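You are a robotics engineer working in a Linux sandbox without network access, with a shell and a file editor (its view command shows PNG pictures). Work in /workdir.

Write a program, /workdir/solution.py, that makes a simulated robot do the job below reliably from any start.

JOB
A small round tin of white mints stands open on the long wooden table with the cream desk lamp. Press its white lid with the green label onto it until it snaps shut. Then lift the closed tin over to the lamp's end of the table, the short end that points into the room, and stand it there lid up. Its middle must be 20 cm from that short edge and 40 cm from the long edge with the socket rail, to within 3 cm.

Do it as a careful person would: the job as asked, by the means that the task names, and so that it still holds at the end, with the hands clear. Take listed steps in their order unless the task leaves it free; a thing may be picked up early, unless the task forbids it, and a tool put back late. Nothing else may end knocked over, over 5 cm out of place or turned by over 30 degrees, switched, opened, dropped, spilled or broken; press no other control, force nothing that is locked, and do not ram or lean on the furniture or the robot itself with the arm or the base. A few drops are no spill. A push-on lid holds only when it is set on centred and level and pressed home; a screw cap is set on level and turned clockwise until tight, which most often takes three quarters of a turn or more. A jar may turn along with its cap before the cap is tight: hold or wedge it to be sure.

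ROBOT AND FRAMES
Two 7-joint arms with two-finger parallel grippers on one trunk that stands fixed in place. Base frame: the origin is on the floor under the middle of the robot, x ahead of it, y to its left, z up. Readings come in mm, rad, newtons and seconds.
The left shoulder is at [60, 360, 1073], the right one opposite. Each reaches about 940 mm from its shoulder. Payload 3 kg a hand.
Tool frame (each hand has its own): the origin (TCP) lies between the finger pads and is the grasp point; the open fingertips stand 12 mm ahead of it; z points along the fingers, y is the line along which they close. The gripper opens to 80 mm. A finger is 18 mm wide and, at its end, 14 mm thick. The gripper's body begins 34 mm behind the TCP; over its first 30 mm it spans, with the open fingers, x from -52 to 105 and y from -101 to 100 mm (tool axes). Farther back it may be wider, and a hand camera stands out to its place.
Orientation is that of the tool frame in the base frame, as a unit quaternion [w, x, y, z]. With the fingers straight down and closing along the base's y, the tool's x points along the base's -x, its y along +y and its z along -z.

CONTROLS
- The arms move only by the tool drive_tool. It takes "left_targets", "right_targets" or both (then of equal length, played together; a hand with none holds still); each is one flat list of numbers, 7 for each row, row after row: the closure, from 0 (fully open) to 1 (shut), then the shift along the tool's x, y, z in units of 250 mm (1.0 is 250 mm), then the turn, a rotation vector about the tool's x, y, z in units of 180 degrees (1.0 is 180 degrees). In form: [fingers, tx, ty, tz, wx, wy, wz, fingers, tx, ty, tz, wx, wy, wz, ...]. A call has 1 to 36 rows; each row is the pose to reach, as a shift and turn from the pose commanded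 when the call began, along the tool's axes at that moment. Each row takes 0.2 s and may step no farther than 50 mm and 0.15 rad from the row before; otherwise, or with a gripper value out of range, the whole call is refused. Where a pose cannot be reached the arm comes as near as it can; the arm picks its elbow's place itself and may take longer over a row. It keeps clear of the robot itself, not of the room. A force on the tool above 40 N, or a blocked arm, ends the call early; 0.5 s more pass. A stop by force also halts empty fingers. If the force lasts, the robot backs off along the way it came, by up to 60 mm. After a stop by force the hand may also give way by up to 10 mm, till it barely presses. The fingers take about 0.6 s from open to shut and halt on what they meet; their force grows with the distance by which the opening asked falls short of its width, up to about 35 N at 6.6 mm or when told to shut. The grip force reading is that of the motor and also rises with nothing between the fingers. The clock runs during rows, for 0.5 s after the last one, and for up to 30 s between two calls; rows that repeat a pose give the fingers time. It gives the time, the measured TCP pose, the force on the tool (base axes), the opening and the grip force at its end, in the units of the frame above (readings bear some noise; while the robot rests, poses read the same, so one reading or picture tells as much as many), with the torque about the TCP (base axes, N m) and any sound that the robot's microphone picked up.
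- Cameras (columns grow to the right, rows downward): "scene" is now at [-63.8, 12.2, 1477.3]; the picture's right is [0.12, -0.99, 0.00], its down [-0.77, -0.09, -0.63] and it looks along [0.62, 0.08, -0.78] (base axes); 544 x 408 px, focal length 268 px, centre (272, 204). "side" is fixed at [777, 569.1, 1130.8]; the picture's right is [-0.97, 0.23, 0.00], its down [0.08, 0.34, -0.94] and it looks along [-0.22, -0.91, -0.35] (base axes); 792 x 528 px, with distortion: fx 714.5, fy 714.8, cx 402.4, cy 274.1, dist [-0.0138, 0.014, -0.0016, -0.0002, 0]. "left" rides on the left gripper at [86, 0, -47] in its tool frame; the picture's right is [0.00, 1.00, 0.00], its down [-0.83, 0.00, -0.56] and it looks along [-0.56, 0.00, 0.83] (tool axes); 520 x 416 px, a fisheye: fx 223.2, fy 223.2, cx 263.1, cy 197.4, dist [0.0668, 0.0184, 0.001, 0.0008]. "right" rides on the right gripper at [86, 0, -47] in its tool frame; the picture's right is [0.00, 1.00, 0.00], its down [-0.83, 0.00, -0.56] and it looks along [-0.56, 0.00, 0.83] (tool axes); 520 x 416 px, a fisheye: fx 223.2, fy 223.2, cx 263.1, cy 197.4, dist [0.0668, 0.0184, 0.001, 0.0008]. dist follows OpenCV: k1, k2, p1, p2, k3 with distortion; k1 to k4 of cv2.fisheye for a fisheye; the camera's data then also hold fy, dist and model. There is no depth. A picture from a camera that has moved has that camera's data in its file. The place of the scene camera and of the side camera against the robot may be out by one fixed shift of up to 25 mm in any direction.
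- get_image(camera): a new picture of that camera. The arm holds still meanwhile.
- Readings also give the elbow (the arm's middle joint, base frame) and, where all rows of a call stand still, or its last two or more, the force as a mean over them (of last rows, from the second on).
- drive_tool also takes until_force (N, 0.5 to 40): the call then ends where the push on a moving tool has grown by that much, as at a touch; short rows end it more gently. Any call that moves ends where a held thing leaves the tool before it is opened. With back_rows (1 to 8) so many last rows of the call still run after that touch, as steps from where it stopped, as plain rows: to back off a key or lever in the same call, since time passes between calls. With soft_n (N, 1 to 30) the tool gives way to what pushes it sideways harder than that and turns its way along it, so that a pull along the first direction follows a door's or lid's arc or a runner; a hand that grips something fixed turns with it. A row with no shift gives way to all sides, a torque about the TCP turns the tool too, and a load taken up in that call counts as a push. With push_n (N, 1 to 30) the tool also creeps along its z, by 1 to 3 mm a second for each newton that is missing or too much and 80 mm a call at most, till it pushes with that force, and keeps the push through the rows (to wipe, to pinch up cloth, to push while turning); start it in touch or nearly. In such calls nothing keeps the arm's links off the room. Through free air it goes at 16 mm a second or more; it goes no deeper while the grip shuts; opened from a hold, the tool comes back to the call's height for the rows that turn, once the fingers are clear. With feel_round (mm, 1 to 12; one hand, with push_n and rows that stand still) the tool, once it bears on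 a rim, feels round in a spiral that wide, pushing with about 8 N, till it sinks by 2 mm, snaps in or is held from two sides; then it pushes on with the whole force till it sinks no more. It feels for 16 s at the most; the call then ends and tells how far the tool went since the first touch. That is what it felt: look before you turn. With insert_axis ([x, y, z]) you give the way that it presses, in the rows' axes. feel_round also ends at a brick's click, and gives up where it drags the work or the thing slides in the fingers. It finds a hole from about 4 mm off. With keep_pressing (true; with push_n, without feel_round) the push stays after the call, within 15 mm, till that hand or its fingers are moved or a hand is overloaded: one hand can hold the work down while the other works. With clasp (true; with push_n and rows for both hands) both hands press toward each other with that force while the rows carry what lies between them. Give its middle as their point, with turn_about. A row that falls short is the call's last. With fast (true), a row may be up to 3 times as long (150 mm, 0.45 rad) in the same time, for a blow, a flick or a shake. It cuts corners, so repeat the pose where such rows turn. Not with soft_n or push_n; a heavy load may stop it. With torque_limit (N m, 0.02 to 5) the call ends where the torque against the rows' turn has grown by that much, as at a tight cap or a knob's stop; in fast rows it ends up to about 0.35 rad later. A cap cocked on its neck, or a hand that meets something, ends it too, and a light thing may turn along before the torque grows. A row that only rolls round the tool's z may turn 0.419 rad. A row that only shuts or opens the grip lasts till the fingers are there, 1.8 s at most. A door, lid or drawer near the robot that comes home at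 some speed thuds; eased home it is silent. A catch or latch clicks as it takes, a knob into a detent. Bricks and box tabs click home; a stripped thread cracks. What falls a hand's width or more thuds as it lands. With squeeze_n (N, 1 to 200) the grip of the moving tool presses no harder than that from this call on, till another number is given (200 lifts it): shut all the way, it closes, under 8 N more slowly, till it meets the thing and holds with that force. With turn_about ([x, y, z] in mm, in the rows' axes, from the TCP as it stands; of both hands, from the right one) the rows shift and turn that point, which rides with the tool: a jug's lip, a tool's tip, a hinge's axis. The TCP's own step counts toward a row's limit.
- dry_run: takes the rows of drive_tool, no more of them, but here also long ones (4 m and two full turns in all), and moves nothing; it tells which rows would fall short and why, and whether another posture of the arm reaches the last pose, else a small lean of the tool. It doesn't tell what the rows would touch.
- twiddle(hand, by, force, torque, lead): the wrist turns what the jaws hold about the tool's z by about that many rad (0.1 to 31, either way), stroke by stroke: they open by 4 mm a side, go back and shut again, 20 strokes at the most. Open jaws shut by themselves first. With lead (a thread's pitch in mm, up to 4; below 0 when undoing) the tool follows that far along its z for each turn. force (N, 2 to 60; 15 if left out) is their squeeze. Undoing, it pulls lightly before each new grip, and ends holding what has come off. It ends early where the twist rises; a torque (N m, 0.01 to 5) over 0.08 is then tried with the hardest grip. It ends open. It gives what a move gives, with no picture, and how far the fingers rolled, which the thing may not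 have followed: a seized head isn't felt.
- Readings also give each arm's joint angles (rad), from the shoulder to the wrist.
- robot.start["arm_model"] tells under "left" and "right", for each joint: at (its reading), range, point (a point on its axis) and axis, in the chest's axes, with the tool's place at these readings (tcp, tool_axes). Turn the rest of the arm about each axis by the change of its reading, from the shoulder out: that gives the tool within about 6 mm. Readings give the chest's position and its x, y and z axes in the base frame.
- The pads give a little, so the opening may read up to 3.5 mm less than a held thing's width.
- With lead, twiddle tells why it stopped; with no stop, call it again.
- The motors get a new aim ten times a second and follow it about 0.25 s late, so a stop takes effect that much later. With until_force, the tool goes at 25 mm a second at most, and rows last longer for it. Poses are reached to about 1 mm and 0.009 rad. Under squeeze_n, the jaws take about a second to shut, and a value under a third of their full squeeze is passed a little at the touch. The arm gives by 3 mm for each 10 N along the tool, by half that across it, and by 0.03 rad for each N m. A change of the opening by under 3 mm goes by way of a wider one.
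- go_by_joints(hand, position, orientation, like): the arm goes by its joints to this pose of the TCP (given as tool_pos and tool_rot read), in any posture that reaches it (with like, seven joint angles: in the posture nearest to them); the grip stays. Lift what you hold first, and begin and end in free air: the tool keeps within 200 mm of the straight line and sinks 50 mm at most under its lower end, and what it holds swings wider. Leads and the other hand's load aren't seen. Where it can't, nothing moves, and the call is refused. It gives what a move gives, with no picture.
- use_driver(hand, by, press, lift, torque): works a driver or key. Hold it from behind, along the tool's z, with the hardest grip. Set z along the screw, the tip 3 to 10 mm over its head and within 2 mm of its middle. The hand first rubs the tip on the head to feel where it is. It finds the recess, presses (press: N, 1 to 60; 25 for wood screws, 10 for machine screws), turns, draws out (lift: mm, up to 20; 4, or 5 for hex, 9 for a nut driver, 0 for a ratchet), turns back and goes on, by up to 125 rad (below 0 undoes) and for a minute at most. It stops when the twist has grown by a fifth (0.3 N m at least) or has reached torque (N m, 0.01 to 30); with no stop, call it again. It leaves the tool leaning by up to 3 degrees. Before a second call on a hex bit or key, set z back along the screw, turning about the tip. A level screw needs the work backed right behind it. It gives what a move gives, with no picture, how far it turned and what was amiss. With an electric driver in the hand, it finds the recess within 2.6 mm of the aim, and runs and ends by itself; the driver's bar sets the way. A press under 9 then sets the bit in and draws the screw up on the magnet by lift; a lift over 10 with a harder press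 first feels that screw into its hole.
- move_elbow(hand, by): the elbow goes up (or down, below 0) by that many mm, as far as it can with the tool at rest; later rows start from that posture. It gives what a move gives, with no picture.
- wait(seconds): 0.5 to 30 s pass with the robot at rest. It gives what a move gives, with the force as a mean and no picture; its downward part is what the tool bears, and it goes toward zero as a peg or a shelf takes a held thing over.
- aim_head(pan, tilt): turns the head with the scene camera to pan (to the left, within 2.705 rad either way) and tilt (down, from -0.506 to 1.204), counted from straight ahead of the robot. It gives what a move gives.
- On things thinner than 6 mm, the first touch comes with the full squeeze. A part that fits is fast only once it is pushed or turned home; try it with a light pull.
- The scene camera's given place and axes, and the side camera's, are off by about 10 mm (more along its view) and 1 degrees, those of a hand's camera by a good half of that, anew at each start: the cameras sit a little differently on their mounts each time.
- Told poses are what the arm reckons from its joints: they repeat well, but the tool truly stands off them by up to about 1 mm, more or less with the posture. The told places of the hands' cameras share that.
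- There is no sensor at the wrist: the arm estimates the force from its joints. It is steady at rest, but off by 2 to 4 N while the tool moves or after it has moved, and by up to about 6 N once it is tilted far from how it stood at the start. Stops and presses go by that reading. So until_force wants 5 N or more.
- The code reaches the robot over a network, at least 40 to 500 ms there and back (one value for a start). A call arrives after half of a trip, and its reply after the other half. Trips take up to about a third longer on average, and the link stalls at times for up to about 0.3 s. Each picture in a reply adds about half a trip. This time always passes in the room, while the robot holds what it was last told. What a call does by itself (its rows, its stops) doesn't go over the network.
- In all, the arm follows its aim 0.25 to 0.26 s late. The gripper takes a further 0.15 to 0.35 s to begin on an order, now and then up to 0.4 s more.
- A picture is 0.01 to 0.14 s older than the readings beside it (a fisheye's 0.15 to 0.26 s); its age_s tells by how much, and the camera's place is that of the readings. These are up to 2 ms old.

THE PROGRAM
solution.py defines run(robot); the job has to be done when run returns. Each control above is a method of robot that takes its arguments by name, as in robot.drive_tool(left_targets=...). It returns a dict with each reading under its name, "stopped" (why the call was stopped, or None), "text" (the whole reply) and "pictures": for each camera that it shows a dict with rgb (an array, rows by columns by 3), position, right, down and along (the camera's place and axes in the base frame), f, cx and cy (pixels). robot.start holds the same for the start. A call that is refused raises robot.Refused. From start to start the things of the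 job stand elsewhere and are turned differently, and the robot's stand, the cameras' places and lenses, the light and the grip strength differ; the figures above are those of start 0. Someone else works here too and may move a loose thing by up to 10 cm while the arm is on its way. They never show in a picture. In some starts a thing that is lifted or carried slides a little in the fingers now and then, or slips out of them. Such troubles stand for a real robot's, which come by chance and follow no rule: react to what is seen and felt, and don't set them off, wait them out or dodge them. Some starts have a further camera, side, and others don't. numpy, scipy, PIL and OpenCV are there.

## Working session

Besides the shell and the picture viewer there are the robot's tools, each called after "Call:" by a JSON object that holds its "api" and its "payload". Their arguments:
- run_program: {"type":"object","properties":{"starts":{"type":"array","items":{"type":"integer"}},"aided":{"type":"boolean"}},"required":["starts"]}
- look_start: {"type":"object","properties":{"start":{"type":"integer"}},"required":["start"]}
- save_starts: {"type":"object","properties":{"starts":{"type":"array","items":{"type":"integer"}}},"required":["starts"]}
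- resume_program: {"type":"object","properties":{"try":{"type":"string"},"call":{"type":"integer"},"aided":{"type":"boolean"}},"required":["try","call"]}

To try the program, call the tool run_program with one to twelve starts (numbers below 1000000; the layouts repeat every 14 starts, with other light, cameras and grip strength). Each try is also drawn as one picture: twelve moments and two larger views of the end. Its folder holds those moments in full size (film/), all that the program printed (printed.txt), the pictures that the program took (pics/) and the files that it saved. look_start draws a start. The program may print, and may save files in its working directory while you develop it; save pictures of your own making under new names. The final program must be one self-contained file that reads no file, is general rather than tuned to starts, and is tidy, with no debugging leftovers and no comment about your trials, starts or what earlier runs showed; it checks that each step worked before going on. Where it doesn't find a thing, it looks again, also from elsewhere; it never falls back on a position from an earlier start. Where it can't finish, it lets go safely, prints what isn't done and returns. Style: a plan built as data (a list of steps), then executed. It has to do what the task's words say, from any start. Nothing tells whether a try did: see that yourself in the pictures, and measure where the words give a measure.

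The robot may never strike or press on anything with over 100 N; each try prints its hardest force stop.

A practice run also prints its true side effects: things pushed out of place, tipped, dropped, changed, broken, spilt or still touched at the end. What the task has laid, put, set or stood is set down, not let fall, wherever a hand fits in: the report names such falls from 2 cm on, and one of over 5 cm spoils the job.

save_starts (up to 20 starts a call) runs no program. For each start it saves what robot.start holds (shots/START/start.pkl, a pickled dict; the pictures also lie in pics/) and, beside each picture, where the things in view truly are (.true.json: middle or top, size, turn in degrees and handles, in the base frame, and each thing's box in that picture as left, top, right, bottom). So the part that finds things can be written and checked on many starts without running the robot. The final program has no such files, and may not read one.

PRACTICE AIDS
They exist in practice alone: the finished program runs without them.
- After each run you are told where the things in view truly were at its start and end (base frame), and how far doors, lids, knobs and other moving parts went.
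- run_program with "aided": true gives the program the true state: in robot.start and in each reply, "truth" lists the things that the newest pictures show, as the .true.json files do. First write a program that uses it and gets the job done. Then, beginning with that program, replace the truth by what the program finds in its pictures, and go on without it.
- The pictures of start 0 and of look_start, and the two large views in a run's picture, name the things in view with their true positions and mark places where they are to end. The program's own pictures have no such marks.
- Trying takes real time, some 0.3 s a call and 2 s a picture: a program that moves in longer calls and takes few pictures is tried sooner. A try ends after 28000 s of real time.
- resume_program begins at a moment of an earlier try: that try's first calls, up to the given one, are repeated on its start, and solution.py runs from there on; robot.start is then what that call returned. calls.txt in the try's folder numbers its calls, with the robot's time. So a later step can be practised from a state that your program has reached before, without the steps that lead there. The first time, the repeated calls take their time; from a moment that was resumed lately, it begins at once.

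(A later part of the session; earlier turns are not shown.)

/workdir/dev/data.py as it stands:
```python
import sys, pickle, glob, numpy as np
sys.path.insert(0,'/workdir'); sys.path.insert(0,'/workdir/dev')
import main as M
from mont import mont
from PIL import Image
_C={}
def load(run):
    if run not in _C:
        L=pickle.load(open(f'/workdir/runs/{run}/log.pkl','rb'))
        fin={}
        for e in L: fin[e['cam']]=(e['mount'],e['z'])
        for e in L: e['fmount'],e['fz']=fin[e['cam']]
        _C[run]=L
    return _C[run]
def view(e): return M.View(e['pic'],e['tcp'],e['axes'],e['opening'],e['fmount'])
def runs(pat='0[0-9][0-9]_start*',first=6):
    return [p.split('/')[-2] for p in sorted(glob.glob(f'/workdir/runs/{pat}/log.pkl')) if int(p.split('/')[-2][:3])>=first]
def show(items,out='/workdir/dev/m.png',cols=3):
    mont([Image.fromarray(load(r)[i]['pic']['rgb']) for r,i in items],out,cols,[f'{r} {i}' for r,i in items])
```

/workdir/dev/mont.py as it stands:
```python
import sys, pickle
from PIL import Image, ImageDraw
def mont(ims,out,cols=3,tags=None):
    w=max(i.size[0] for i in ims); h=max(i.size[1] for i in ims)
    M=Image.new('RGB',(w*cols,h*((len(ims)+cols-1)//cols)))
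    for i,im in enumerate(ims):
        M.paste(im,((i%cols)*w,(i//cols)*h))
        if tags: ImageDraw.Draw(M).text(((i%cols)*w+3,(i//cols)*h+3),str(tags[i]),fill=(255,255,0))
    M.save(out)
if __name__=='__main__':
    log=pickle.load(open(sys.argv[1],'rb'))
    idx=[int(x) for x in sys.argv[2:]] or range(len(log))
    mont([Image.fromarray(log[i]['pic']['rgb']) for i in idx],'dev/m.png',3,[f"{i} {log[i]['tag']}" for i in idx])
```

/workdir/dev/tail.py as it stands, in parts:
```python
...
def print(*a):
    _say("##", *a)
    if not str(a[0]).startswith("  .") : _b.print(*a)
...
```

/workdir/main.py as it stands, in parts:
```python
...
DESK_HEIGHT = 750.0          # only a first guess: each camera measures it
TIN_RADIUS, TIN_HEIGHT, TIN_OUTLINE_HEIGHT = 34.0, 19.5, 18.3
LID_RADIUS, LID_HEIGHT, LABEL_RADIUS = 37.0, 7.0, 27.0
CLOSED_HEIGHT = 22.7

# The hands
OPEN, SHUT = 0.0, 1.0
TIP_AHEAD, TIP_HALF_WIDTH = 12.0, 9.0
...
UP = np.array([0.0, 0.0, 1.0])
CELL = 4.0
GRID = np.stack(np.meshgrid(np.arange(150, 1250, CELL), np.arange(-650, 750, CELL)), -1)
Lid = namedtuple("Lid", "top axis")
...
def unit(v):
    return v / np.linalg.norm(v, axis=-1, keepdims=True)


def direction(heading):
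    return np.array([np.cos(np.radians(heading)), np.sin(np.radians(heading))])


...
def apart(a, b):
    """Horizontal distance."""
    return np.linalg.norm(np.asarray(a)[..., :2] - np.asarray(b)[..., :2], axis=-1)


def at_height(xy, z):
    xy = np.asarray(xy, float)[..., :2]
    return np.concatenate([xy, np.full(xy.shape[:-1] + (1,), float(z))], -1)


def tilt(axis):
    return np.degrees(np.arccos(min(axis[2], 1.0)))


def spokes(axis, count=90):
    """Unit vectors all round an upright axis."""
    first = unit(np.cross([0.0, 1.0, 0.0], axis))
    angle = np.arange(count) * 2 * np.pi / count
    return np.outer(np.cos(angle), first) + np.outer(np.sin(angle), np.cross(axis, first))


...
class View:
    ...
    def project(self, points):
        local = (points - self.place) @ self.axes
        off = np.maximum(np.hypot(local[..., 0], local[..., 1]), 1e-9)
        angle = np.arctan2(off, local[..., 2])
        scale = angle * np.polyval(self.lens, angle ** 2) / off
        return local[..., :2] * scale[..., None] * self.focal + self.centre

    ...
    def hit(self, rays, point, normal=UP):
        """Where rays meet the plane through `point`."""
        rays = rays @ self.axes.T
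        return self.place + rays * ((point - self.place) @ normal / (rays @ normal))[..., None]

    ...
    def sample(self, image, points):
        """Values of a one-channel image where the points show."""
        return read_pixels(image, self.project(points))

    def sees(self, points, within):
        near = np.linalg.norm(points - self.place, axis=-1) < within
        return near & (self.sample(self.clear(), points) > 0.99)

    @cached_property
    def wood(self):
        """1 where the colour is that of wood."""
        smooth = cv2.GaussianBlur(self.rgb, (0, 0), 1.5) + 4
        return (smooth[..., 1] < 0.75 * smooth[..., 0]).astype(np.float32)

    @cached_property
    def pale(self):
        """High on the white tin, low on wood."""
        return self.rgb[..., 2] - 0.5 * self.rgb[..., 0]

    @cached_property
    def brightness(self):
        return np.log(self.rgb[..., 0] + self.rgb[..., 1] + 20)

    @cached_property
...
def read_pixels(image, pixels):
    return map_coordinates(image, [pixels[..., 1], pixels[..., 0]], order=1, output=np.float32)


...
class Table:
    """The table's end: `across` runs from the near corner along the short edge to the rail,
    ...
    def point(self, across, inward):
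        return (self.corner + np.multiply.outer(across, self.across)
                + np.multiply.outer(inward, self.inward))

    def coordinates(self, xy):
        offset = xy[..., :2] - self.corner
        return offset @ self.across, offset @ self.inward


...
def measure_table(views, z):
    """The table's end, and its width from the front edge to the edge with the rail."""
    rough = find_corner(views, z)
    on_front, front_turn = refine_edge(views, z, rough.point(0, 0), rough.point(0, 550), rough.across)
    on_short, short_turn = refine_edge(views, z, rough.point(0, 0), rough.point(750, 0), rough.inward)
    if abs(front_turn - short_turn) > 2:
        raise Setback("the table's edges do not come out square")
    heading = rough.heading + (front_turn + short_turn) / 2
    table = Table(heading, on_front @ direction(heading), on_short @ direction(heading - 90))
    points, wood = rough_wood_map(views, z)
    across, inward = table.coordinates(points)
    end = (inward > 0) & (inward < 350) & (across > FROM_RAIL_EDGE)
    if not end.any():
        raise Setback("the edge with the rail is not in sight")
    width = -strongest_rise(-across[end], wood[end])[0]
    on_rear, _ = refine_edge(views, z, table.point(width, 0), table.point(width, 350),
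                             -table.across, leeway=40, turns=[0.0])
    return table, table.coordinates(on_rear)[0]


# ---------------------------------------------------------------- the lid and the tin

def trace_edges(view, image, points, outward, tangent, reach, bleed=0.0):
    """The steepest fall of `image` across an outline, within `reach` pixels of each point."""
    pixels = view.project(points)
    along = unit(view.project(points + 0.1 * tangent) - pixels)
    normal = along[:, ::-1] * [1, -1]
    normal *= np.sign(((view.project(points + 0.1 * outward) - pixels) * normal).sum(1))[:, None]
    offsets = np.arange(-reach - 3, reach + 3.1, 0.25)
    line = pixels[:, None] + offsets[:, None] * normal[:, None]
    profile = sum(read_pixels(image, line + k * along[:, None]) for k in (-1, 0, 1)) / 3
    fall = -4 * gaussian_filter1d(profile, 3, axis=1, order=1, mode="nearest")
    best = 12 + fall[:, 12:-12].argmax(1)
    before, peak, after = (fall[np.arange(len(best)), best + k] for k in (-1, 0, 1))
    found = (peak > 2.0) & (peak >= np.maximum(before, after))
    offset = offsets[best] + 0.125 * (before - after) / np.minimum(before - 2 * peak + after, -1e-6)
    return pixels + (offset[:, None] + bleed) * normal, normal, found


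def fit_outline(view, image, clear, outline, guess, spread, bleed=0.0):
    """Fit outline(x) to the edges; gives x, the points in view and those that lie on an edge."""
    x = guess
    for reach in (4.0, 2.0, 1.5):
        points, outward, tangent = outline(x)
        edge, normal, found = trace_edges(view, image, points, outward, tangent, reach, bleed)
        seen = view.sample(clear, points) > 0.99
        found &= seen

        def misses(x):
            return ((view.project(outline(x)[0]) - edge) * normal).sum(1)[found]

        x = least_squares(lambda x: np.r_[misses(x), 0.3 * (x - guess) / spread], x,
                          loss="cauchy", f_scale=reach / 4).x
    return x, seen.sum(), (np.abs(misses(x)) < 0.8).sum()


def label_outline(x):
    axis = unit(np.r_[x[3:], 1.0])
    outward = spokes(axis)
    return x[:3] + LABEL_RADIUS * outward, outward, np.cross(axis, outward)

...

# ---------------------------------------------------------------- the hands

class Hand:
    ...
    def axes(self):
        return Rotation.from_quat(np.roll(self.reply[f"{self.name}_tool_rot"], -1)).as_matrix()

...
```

```bash
cd /workdir; python3 - <<'EOF'
s=open('main.py').read()
a=s.index("# ---------------------------------------------------------------- the lid and the tin")
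b=s.index("# ---------------------------------------------------------------- the hands")
new='''# ---------------------------------------------------------------- the lid and the tin

def cross_lines(view, image, outline, offsets):
    """Short lines in the picture across an outline: their middles, directions and values."""
    points, outward, tangent = outline
    pixels = view.project(points)
    along = unit(view.project(points + 0.1 * tangent) - pixels)
    normal = along[:, ::-1] * [1, -1]
    normal *= np.sign(((view.project(points + 0.1 * outward) - pixels) * normal).sum(1))[:, None]
    lines = pixels[:, None] + np.asarray(offsets)[:, None] * normal[:, None]
    return pixels, normal, sum(read_pixels(image, lines + k * along[:, None]) for k in (-1, 0, 1)) / 3


def trace_edges(view, image, outline, reach):
    """The steepest fall of `image` across an outline, within `reach` pixels of each point."""
    offsets = np.arange(-reach - 3, reach + 3.1, 0.25)
    pixels, normal, values = cross_lines(view, image, outline, offsets)
    fall = -4 * gaussian_filter1d(values, 3, axis=1, order=1, mode="nearest")
    best = 12 + fall[:, 12:-12].argmax(1)
    before, peak, after = (fall[np.arange(len(best)), best + k] for k in (-1, 0, 1))
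    found = (peak > 2.0) & (peak >= np.maximum(before, after))
    offset = offsets[best] + 0.125 * (before - after) / np.minimum(before - 2 * peak + after, -1e-6)
    return pixels + offset[:, None] * normal, normal, found


def fit_outline(view, image, clear, outline, guess, spread, bleed=0.0):
    """Fit outline(x) to the edges; gives x, and which points are in view and on an edge."""
    x = guess
    for reach in (4.0, 2.0, 1.5):
        edge, normal, found = trace_edges(view, image, outline(x), reach)
        seen = view.sample(clear, outline(x)[0]) > 0.99
        found &= seen

        def misses(x):
            return ((view.project(outline(x)[0]) - edge) * normal).sum(1) - bleed

        x = least_squares(lambda x: np.r_[misses(x)[found], 0.3 * (x - guess) / spread], x,
                          loss="cauchy", f_scale=reach / 4).x
    return x, seen, found & (np.abs(misses(x)) < 0.8)


def label_outline(x):
    """Points, outward and tangent of a label with the middle x[:3] and the slopes x[3:]."""
    axis = unit(np.r_[x[3:], 1.0])
    outward = spokes(axis)
    return x[:3] + LABEL_RADIUS * outward, outward, np.cross(axis, outward)


def guess_label(view, border, z):
    """Middle and slopes of a label with the given border pixels, or None."""
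    rays = view.rays(border)
    if (rays @ view.axes[2]).max() > -0.05:
        return None
    flat = view.hit(rays, z * UP)
    middle = (flat.min(0) + flat.max(0)) / 2
    guess = view.place + (middle - view.place) * LABEL_RADIUS / apart(flat, middle).mean()
    if not -60 < guess[2] - z < 160:
        return None

    def off_circle(x):
        on_lid = view.hit(rays, x[:3], unit(np.r_[x[3:], 1.0]))
        return np.r_[np.linalg.norm(on_lid - x[:3], axis=1) - LABEL_RADIUS, x[3:]]

    return least_squares(off_circle, np.r_[guess, 0, 0], loss="soft_l1", max_nfev=30).x


def fit_label(view, clear, guess, z):
    """The lid whose label lies near `guess`, or None if there is no such label."""
    red = view.rgb[..., 0]
    x, seen, good = fit_outline(view, -red, clear, label_outline, guess,
                                np.array([10, 10, 10, 0.2, 0.2]), LABEL_BLEED)
    if good.sum() < max(50, 0.8 * seen.sum()):
        return None
    points, outward, _ = label_outline(x)
    (ring_red, ring_green), (label_red, label_green) = (
        [np.median(view.sample(image, points + k * outward)[seen]) for image in (red, view.green)]
        for k in (4.5, -2.5))
    lid = Lid(x[:3], unit(np.r_[x[3:], 1.0]))
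    slack = 0.04 * np.linalg.norm(lid.top - view.place)
    plausible = (ring_red > 1.15 * label_red and -0.12 < ring_green < label_green - 0.04
                 and tilt(lid.axis) < 50 and -slack < lid.top[2] - z < 100)
    return lid if plausible else None


def find_lid(view, z, expected=None):
    """The lid, by its round green label on white, or None."""
    clear = view.clear()
    lid = None if expected is None else fit_label(
        view, clear, np.r_[expected.top, expected.axis[:2] / expected.axis[2]], z)
    if lid is not None:
        return lid
    _, green, blue = cv2.split(cv2.GaussianBlur(view.rgb, (0, 0), 0.7))
    for level in (0.07, 0.03, 0.0, 0.12, -0.03):
        mask = ((view.green > level) & (green > 0.92 * blue)).astype(np.uint8) & clear
        mask = cv2.morphologyEx(mask, cv2.MORPH_CLOSE, np.ones((3, 3)))
        blobs = cv2.findContours(mask, cv2.RETR_EXTERNAL, cv2.CHAIN_APPROX_NONE)[0]
        for hull in sorted(map(cv2.convexHull, blobs), key=cv2.contourArea, reverse=True)[:8]:
            if cv2.contourArea(hull) > 120 and len(hull) >= 8:
                guess = guess_label(view, hull[:, 0].astype(float), z)
                lid = None if guess is None else fit_label(view, clear, guess, z)
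                if lid is not None:
                    return lid
    return None


def tin_outline(view, foot):
    """The tin's outline as seen from the camera: offsets from its foot, outward, tangent."""
    outward = spokes(UP)
    sight = at_height(view.place - foot, 0)
    height = np.where(outward @ sight > TIN_RADIUS, 0.0, TIN_HEIGHT)
    tangent = np.cross(UP, outward)
    cosine = TIN_RADIUS / max(np.linalg.norm(sight), 1e-6)
    if cosine < 0.75:
        for side in (-1, 1):
            flank = cosine * unit(sight) + side * np.sqrt(1 - cosine ** 2) * np.cross(UP, unit(sight))
            outward = np.vstack([outward, np.tile(flank, (8, 1))])
            tangent = np.vstack([tangent, np.tile(UP, (8, 1))])
            height = np.r_[height, np.linspace(0.1, 0.9, 8) * TIN_HEIGHT]
    radius = np.where(height > 0, TIN_RADIUS, TIN_FOOT_RADIUS)
    return radius[:, None] * outward + np.outer(height, UP), outward, tangent


def fit_tin(view, clear, guess, least_points, leeway=15):
    """The foot of a tin that stands near `guess`, or None."""
    offsets, outward, _ = tin_outline(view, guess)
    steps = np.arange(-leeway, leeway + 1, 1.5)
    feet = guess + at_height(np.stack(np.meshgrid(steps, steps), -1).reshape(-1, 2), 0)
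    points = feet[:, None] + offsets
    gap = 0.6 + np.linalg.norm(guess - view.place) / 150
    step = view.sample(view.pale, points - gap * outward) - view.sample(view.pale, points + gap * outward)
    guess = feet[(np.clip(step, -25, 25) * view.sample(clear, points)).sum(1).argmax()]
    offsets, outward, tangent = tin_outline(view, guess)

    def outline(xy):
        return at_height(xy, guess[2]) + offsets, outward, tangent

    xy, seen, good = fit_outline(view, view.pale, clear, outline, guess[:2], 10.0)
    if good.sum() < max(least_points, 0.6 * seen.sum()):
        return None
    deep, inside, outside, far = cross_lines(view, view.pale, outline(xy), (-5, -2, 2, 5))[2][seen].T
    sharp = np.median(inside - outside) > max(14, 0.55 * np.median(deep - far))
    return at_height(xy, guess[2]) if sharp else None


def find_tin(view, z, lid, table, expected=None):
    """The foot of the tin, a white round thing on the wood, or None."""
    clear = view.clear(lid)
    foot = None if expected is None else fit_tin(view, clear, at_height(expected, z), 20)
    if foot is not None:
        return foot
    plane = at_height(GRID, z + TIN_HEIGHT / 2)
    seen = view.sample(clear, plane) * (np.linalg.norm(plane - view.place, axis=-1) < 520)
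    white = ((0.5 - view.sample(view.wood, plane)) * seen).astype(np.float32)
    radius = CELL * np.hypot(*np.mgrid[-14:15, -14:15])
    disc, ring = radius < TIN_RADIUS - 4, (radius > TIN_RADIUS + 8) & (radius < TIN_RADIUS + 22)
    score = cv2.filter2D(white, -1, disc / disc.sum() - ring / ring.sum())
    score *= np.minimum(*table.coordinates(GRID)) > 0
    peaks = np.argwhere((score > 0.3) & (score == cv2.dilate(score, np.ones((9, 9)))))
    for peak in sorted(map(tuple, peaks), key=lambda peak: -score[peak])[:4]:
        foot = fit_tin(view, clear, at_height(GRID[peak], z), 50, 18)
        if foot is not None:
            return foot
    return None


'''
s=s[:a]+new+s[b:]
s=s.replace("TIN_RADIUS, TIN_HEIGHT, TIN_OUTLINE_HEIGHT = 34.0, 19.5, 18.3","TIN_RADIUS, TIN_FOOT_RADIUS, TIN_HEIGHT = 34.0, 33.3, 19.5")
s=s.replace("CLOSED_HEIGHT = 22.7\n","CLOSED_HEIGHT = 22.7\nLABEL_BLEED = 0.33           # pixels by which the white round the label seems to eat into it\nRAIL_OVERHANG = 10.0         # the rail's face hides this much of the table's top\n")
s=s.replace('''    @cached_property
    def pale(self):''','''    @cached_property
    def green(self):
        """Above 0 on the label, about 0 on white, well below on wood."""
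        red, green, _ = cv2.split(cv2.GaussianBlur(self.rgb, (0, 0), 0.7))
        return (green - red) / (green + red + 20)

    @cached_property
    def pale(self):''')
s=s.replace("return table, table.coordinates(on_rear)[0]","return table, table.coordinates(on_rear)[0] + RAIL_OVERHANG")
open('main.py','w').write(s)
EOF
cat > dev/ev.py <<'EOF'
from data import *
import time, multiprocessing as mp, sys
def truth_table(L):
    top=np.array(L[-1]['truth']['work wing']['top'][:2]); c=top+700*M.direction(135)-400*M.direction(45)
    return M.Table(45,c@M.direction(45),c@M.direction(-45))
def one(r):
    L=load(r); T=truth_table(L); out=[]
    for i,e in enumerate(L):
        v=view(e); z=e['fz']; t0=time.process_time()
        lid=M.find_lid(v,z); t1=time.process_time()
        tl=e['truth'].get('mint tin lid'); tt=e['truth'].get('mint tin')
        tin=M.find_tin(v,z,lid,T); t2=time.process_time()
        tin2=M.find_tin(v,z,lid,T,np.array(tt['centre'])+[3,-4,0]) if tt else None
        d=dict(r=r,i=i,lid=lid,tin=tin,tin2=tin2,tl=tl,tt=tt,dt=(t1-t0,t2-t1),place=v.place,z=z,grip=e['grip'],tcp=e['tcp'],fl='mint tin lid' in e['fresh'],ft='mint tin' in e['fresh'])
        if tl: d['lidseen']=v.sample(v.clear(),np.array(tl['centre'])+[0,0,3.5]+27*M.spokes(M.UP)).mean()
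        if tt: d['tinseen']=v.sample(v.clear(lid),np.array(tt['centre'])+34*M.spokes(M.UP)).mean()
        out.append(d)
    return out
if __name__=='__main__':
    first=int(sys.argv[1]) if len(sys.argv)>1 else 6
    with mp.Pool(4) as p: R=sum(p.map(one,runs(first=first)),[])
    pickle.dump(R,open('ev.pkl','wb'))
    print(len(R),'views; time',np.mean([d['dt'] for d in R],0).round(2),np.max([d['dt'] for d in R],0).round(2))
    ups=[]
    for d in R:
        tl,tt=d['tl'],d['tt']; tag=(d['r'],d['i'])
        if tl:
            dist=np.linalg.norm(d['place']-tl['centre'])
            if d['lid'] is None and d['lidseen']>0.9 and dist<380 and d['fl']: print('lid miss',tag,int(dist))
            if d['lid'] is not None and np.linalg.norm(d['lid'].top-tl['centre']-[0,0,3.5])>4+0.025*dist: print('lid off',tag,int(dist),d['lid'].top.round(),tl['centre'],d['fl'])
        if tt:
            dist=np.linalg.norm(d['place']-tt['centre']); standing=tt['foot_top_z'][0]<=751
            covered=tl and M.apart(tl['centre'],tt['centre'])<20
            if d['tin'] is None and d['tinseen']>0.9 and dist<380 and standing and not covered and d['ft']: print('tin miss',tag,int(dist),d['tin2'] is not None)
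            for k in('tin','tin2'):
                if d[k] is not None and (M.apart(d[k],tt['centre'])>3+0.02*dist or not standing): print(k,'off',tag,int(dist),d[k].round(),tt['centre'])
            if covered and standing and d['grip']==1 and tl['centre'][2]>778:
                if d['tin2'] is None or d['lid'] is None: print('lineup miss',tag)
                else:
                    err=(d['lid'].top-d['tin2'])[:2]-(np.array(tl['centre'])-tt['centre'])[:2]; f=M.unit((d['tcp']-d['place'])[:2])
                    ups.append((err@f,err@[-f[1],f[0]]))
    print('line-up error fwd,side',len(ups),np.mean(ups,0).round(2),np.std(ups,0).round(2))
EOF
nproc; cd dev; export OMP_NUM_THREADS=1 OPENBLAS_NUM_THREADS=1; time python3 ev.py 2>&1 | grep -v Warn
```

```text
2
380 views; time [0.11 0.12] [0.69 0.21]
lid off ('007_start0', 10) 341 [1122. -277.  794.] [849.0, -283.0, 753.0] True
lid off ('007_start12', 7) 536 [1159.  -60.  724.] [813.0, -247.0, 753.0] True
lid off ('007_start12', 10) 337 [1156. -272.  780.] [813.0, -247.0, 753.0] True
tin miss ('007_start12', 21) 231 False
tin miss ('007_start12', 24) 234 False
tin miss ('007_start12', 28) 230 True
tin miss ('007_start12', 34) 229 False
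tin miss ('007_start12', 41) 315 True
tin miss ('007_start12', 43) 319 False
tin miss ('007_start12', 47) 314 True
tin miss ('007_start12', 49) 318 False
tin miss ('007_start12', 50) 318 False
tin miss ('007_start12', 53) 313 True
tin miss ('007_start12', 59) 312 True
tin miss ('007_start12', 65) 313 True
lid off ('007_start2', 10) 342 [1058. -280.  794.] [778.0, -283.0, 753.0] True
lid off ('007_start3', 10) 340 [1138. -216.  790.] [849.0, -212.0, 753.0] True
lid off ('007_start6', 10) 343 [1074. -239.  799.] [813.0, -247.0, 753.0] True
lid off ('007_start9', 10) 338 [1095. -247.  792.] [813.0, -247.0, 753.0] True
line-up error fwd,side 17 [-0.03  0.11] [0.52 0.72]
real	1m22.937s
user	2m26.249s
sys	0m11.785s
```

```bash
cd /workdir/dev; python3 -c "
from data import *
from PIL import ImageDraw
R={(d['r'],d['i']):d for d in pickle.load(open('ev.pkl','rb'))}
ims=[];items=[('007_start0',10),('007_start12',7),('007_start3',10),('007_start12',21),('007_start12',43),('007_start12',41)]
for k in items:
    e=load(k[0])[k[1]]; v=view(e); im=Image.fromarray(e['pic']['rgb']); D=ImageDraw.Draw(im); l=R[k]['lid']
    if l is not None:
        print(k,l.top.round(),M.tilt(l.axis))
        for p in v.project(l.top+27*M.spokes(l.axis,24)): D.point(tuple(p),fill=(255,0,255))
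    ims.append(im)
mont(ims,'m.png',3,items)"
```

```text
('007_start0', 10) [1122. -277.  794.] 3.0287713763011053
('007_start12', 7) [1159.  -60.  724.] 30.2654070270024
('007_start3', 10) [1138. -216.  790.] 3.3371141927571175
('007_start12', 21) [678. -86. 758.] 0.08677412146555094
('007_start12', 43) [582. -71. 797.] 0.17902985171444483
('007_start12', 41) [581. -73. 758.] 0.0742076705017613
```

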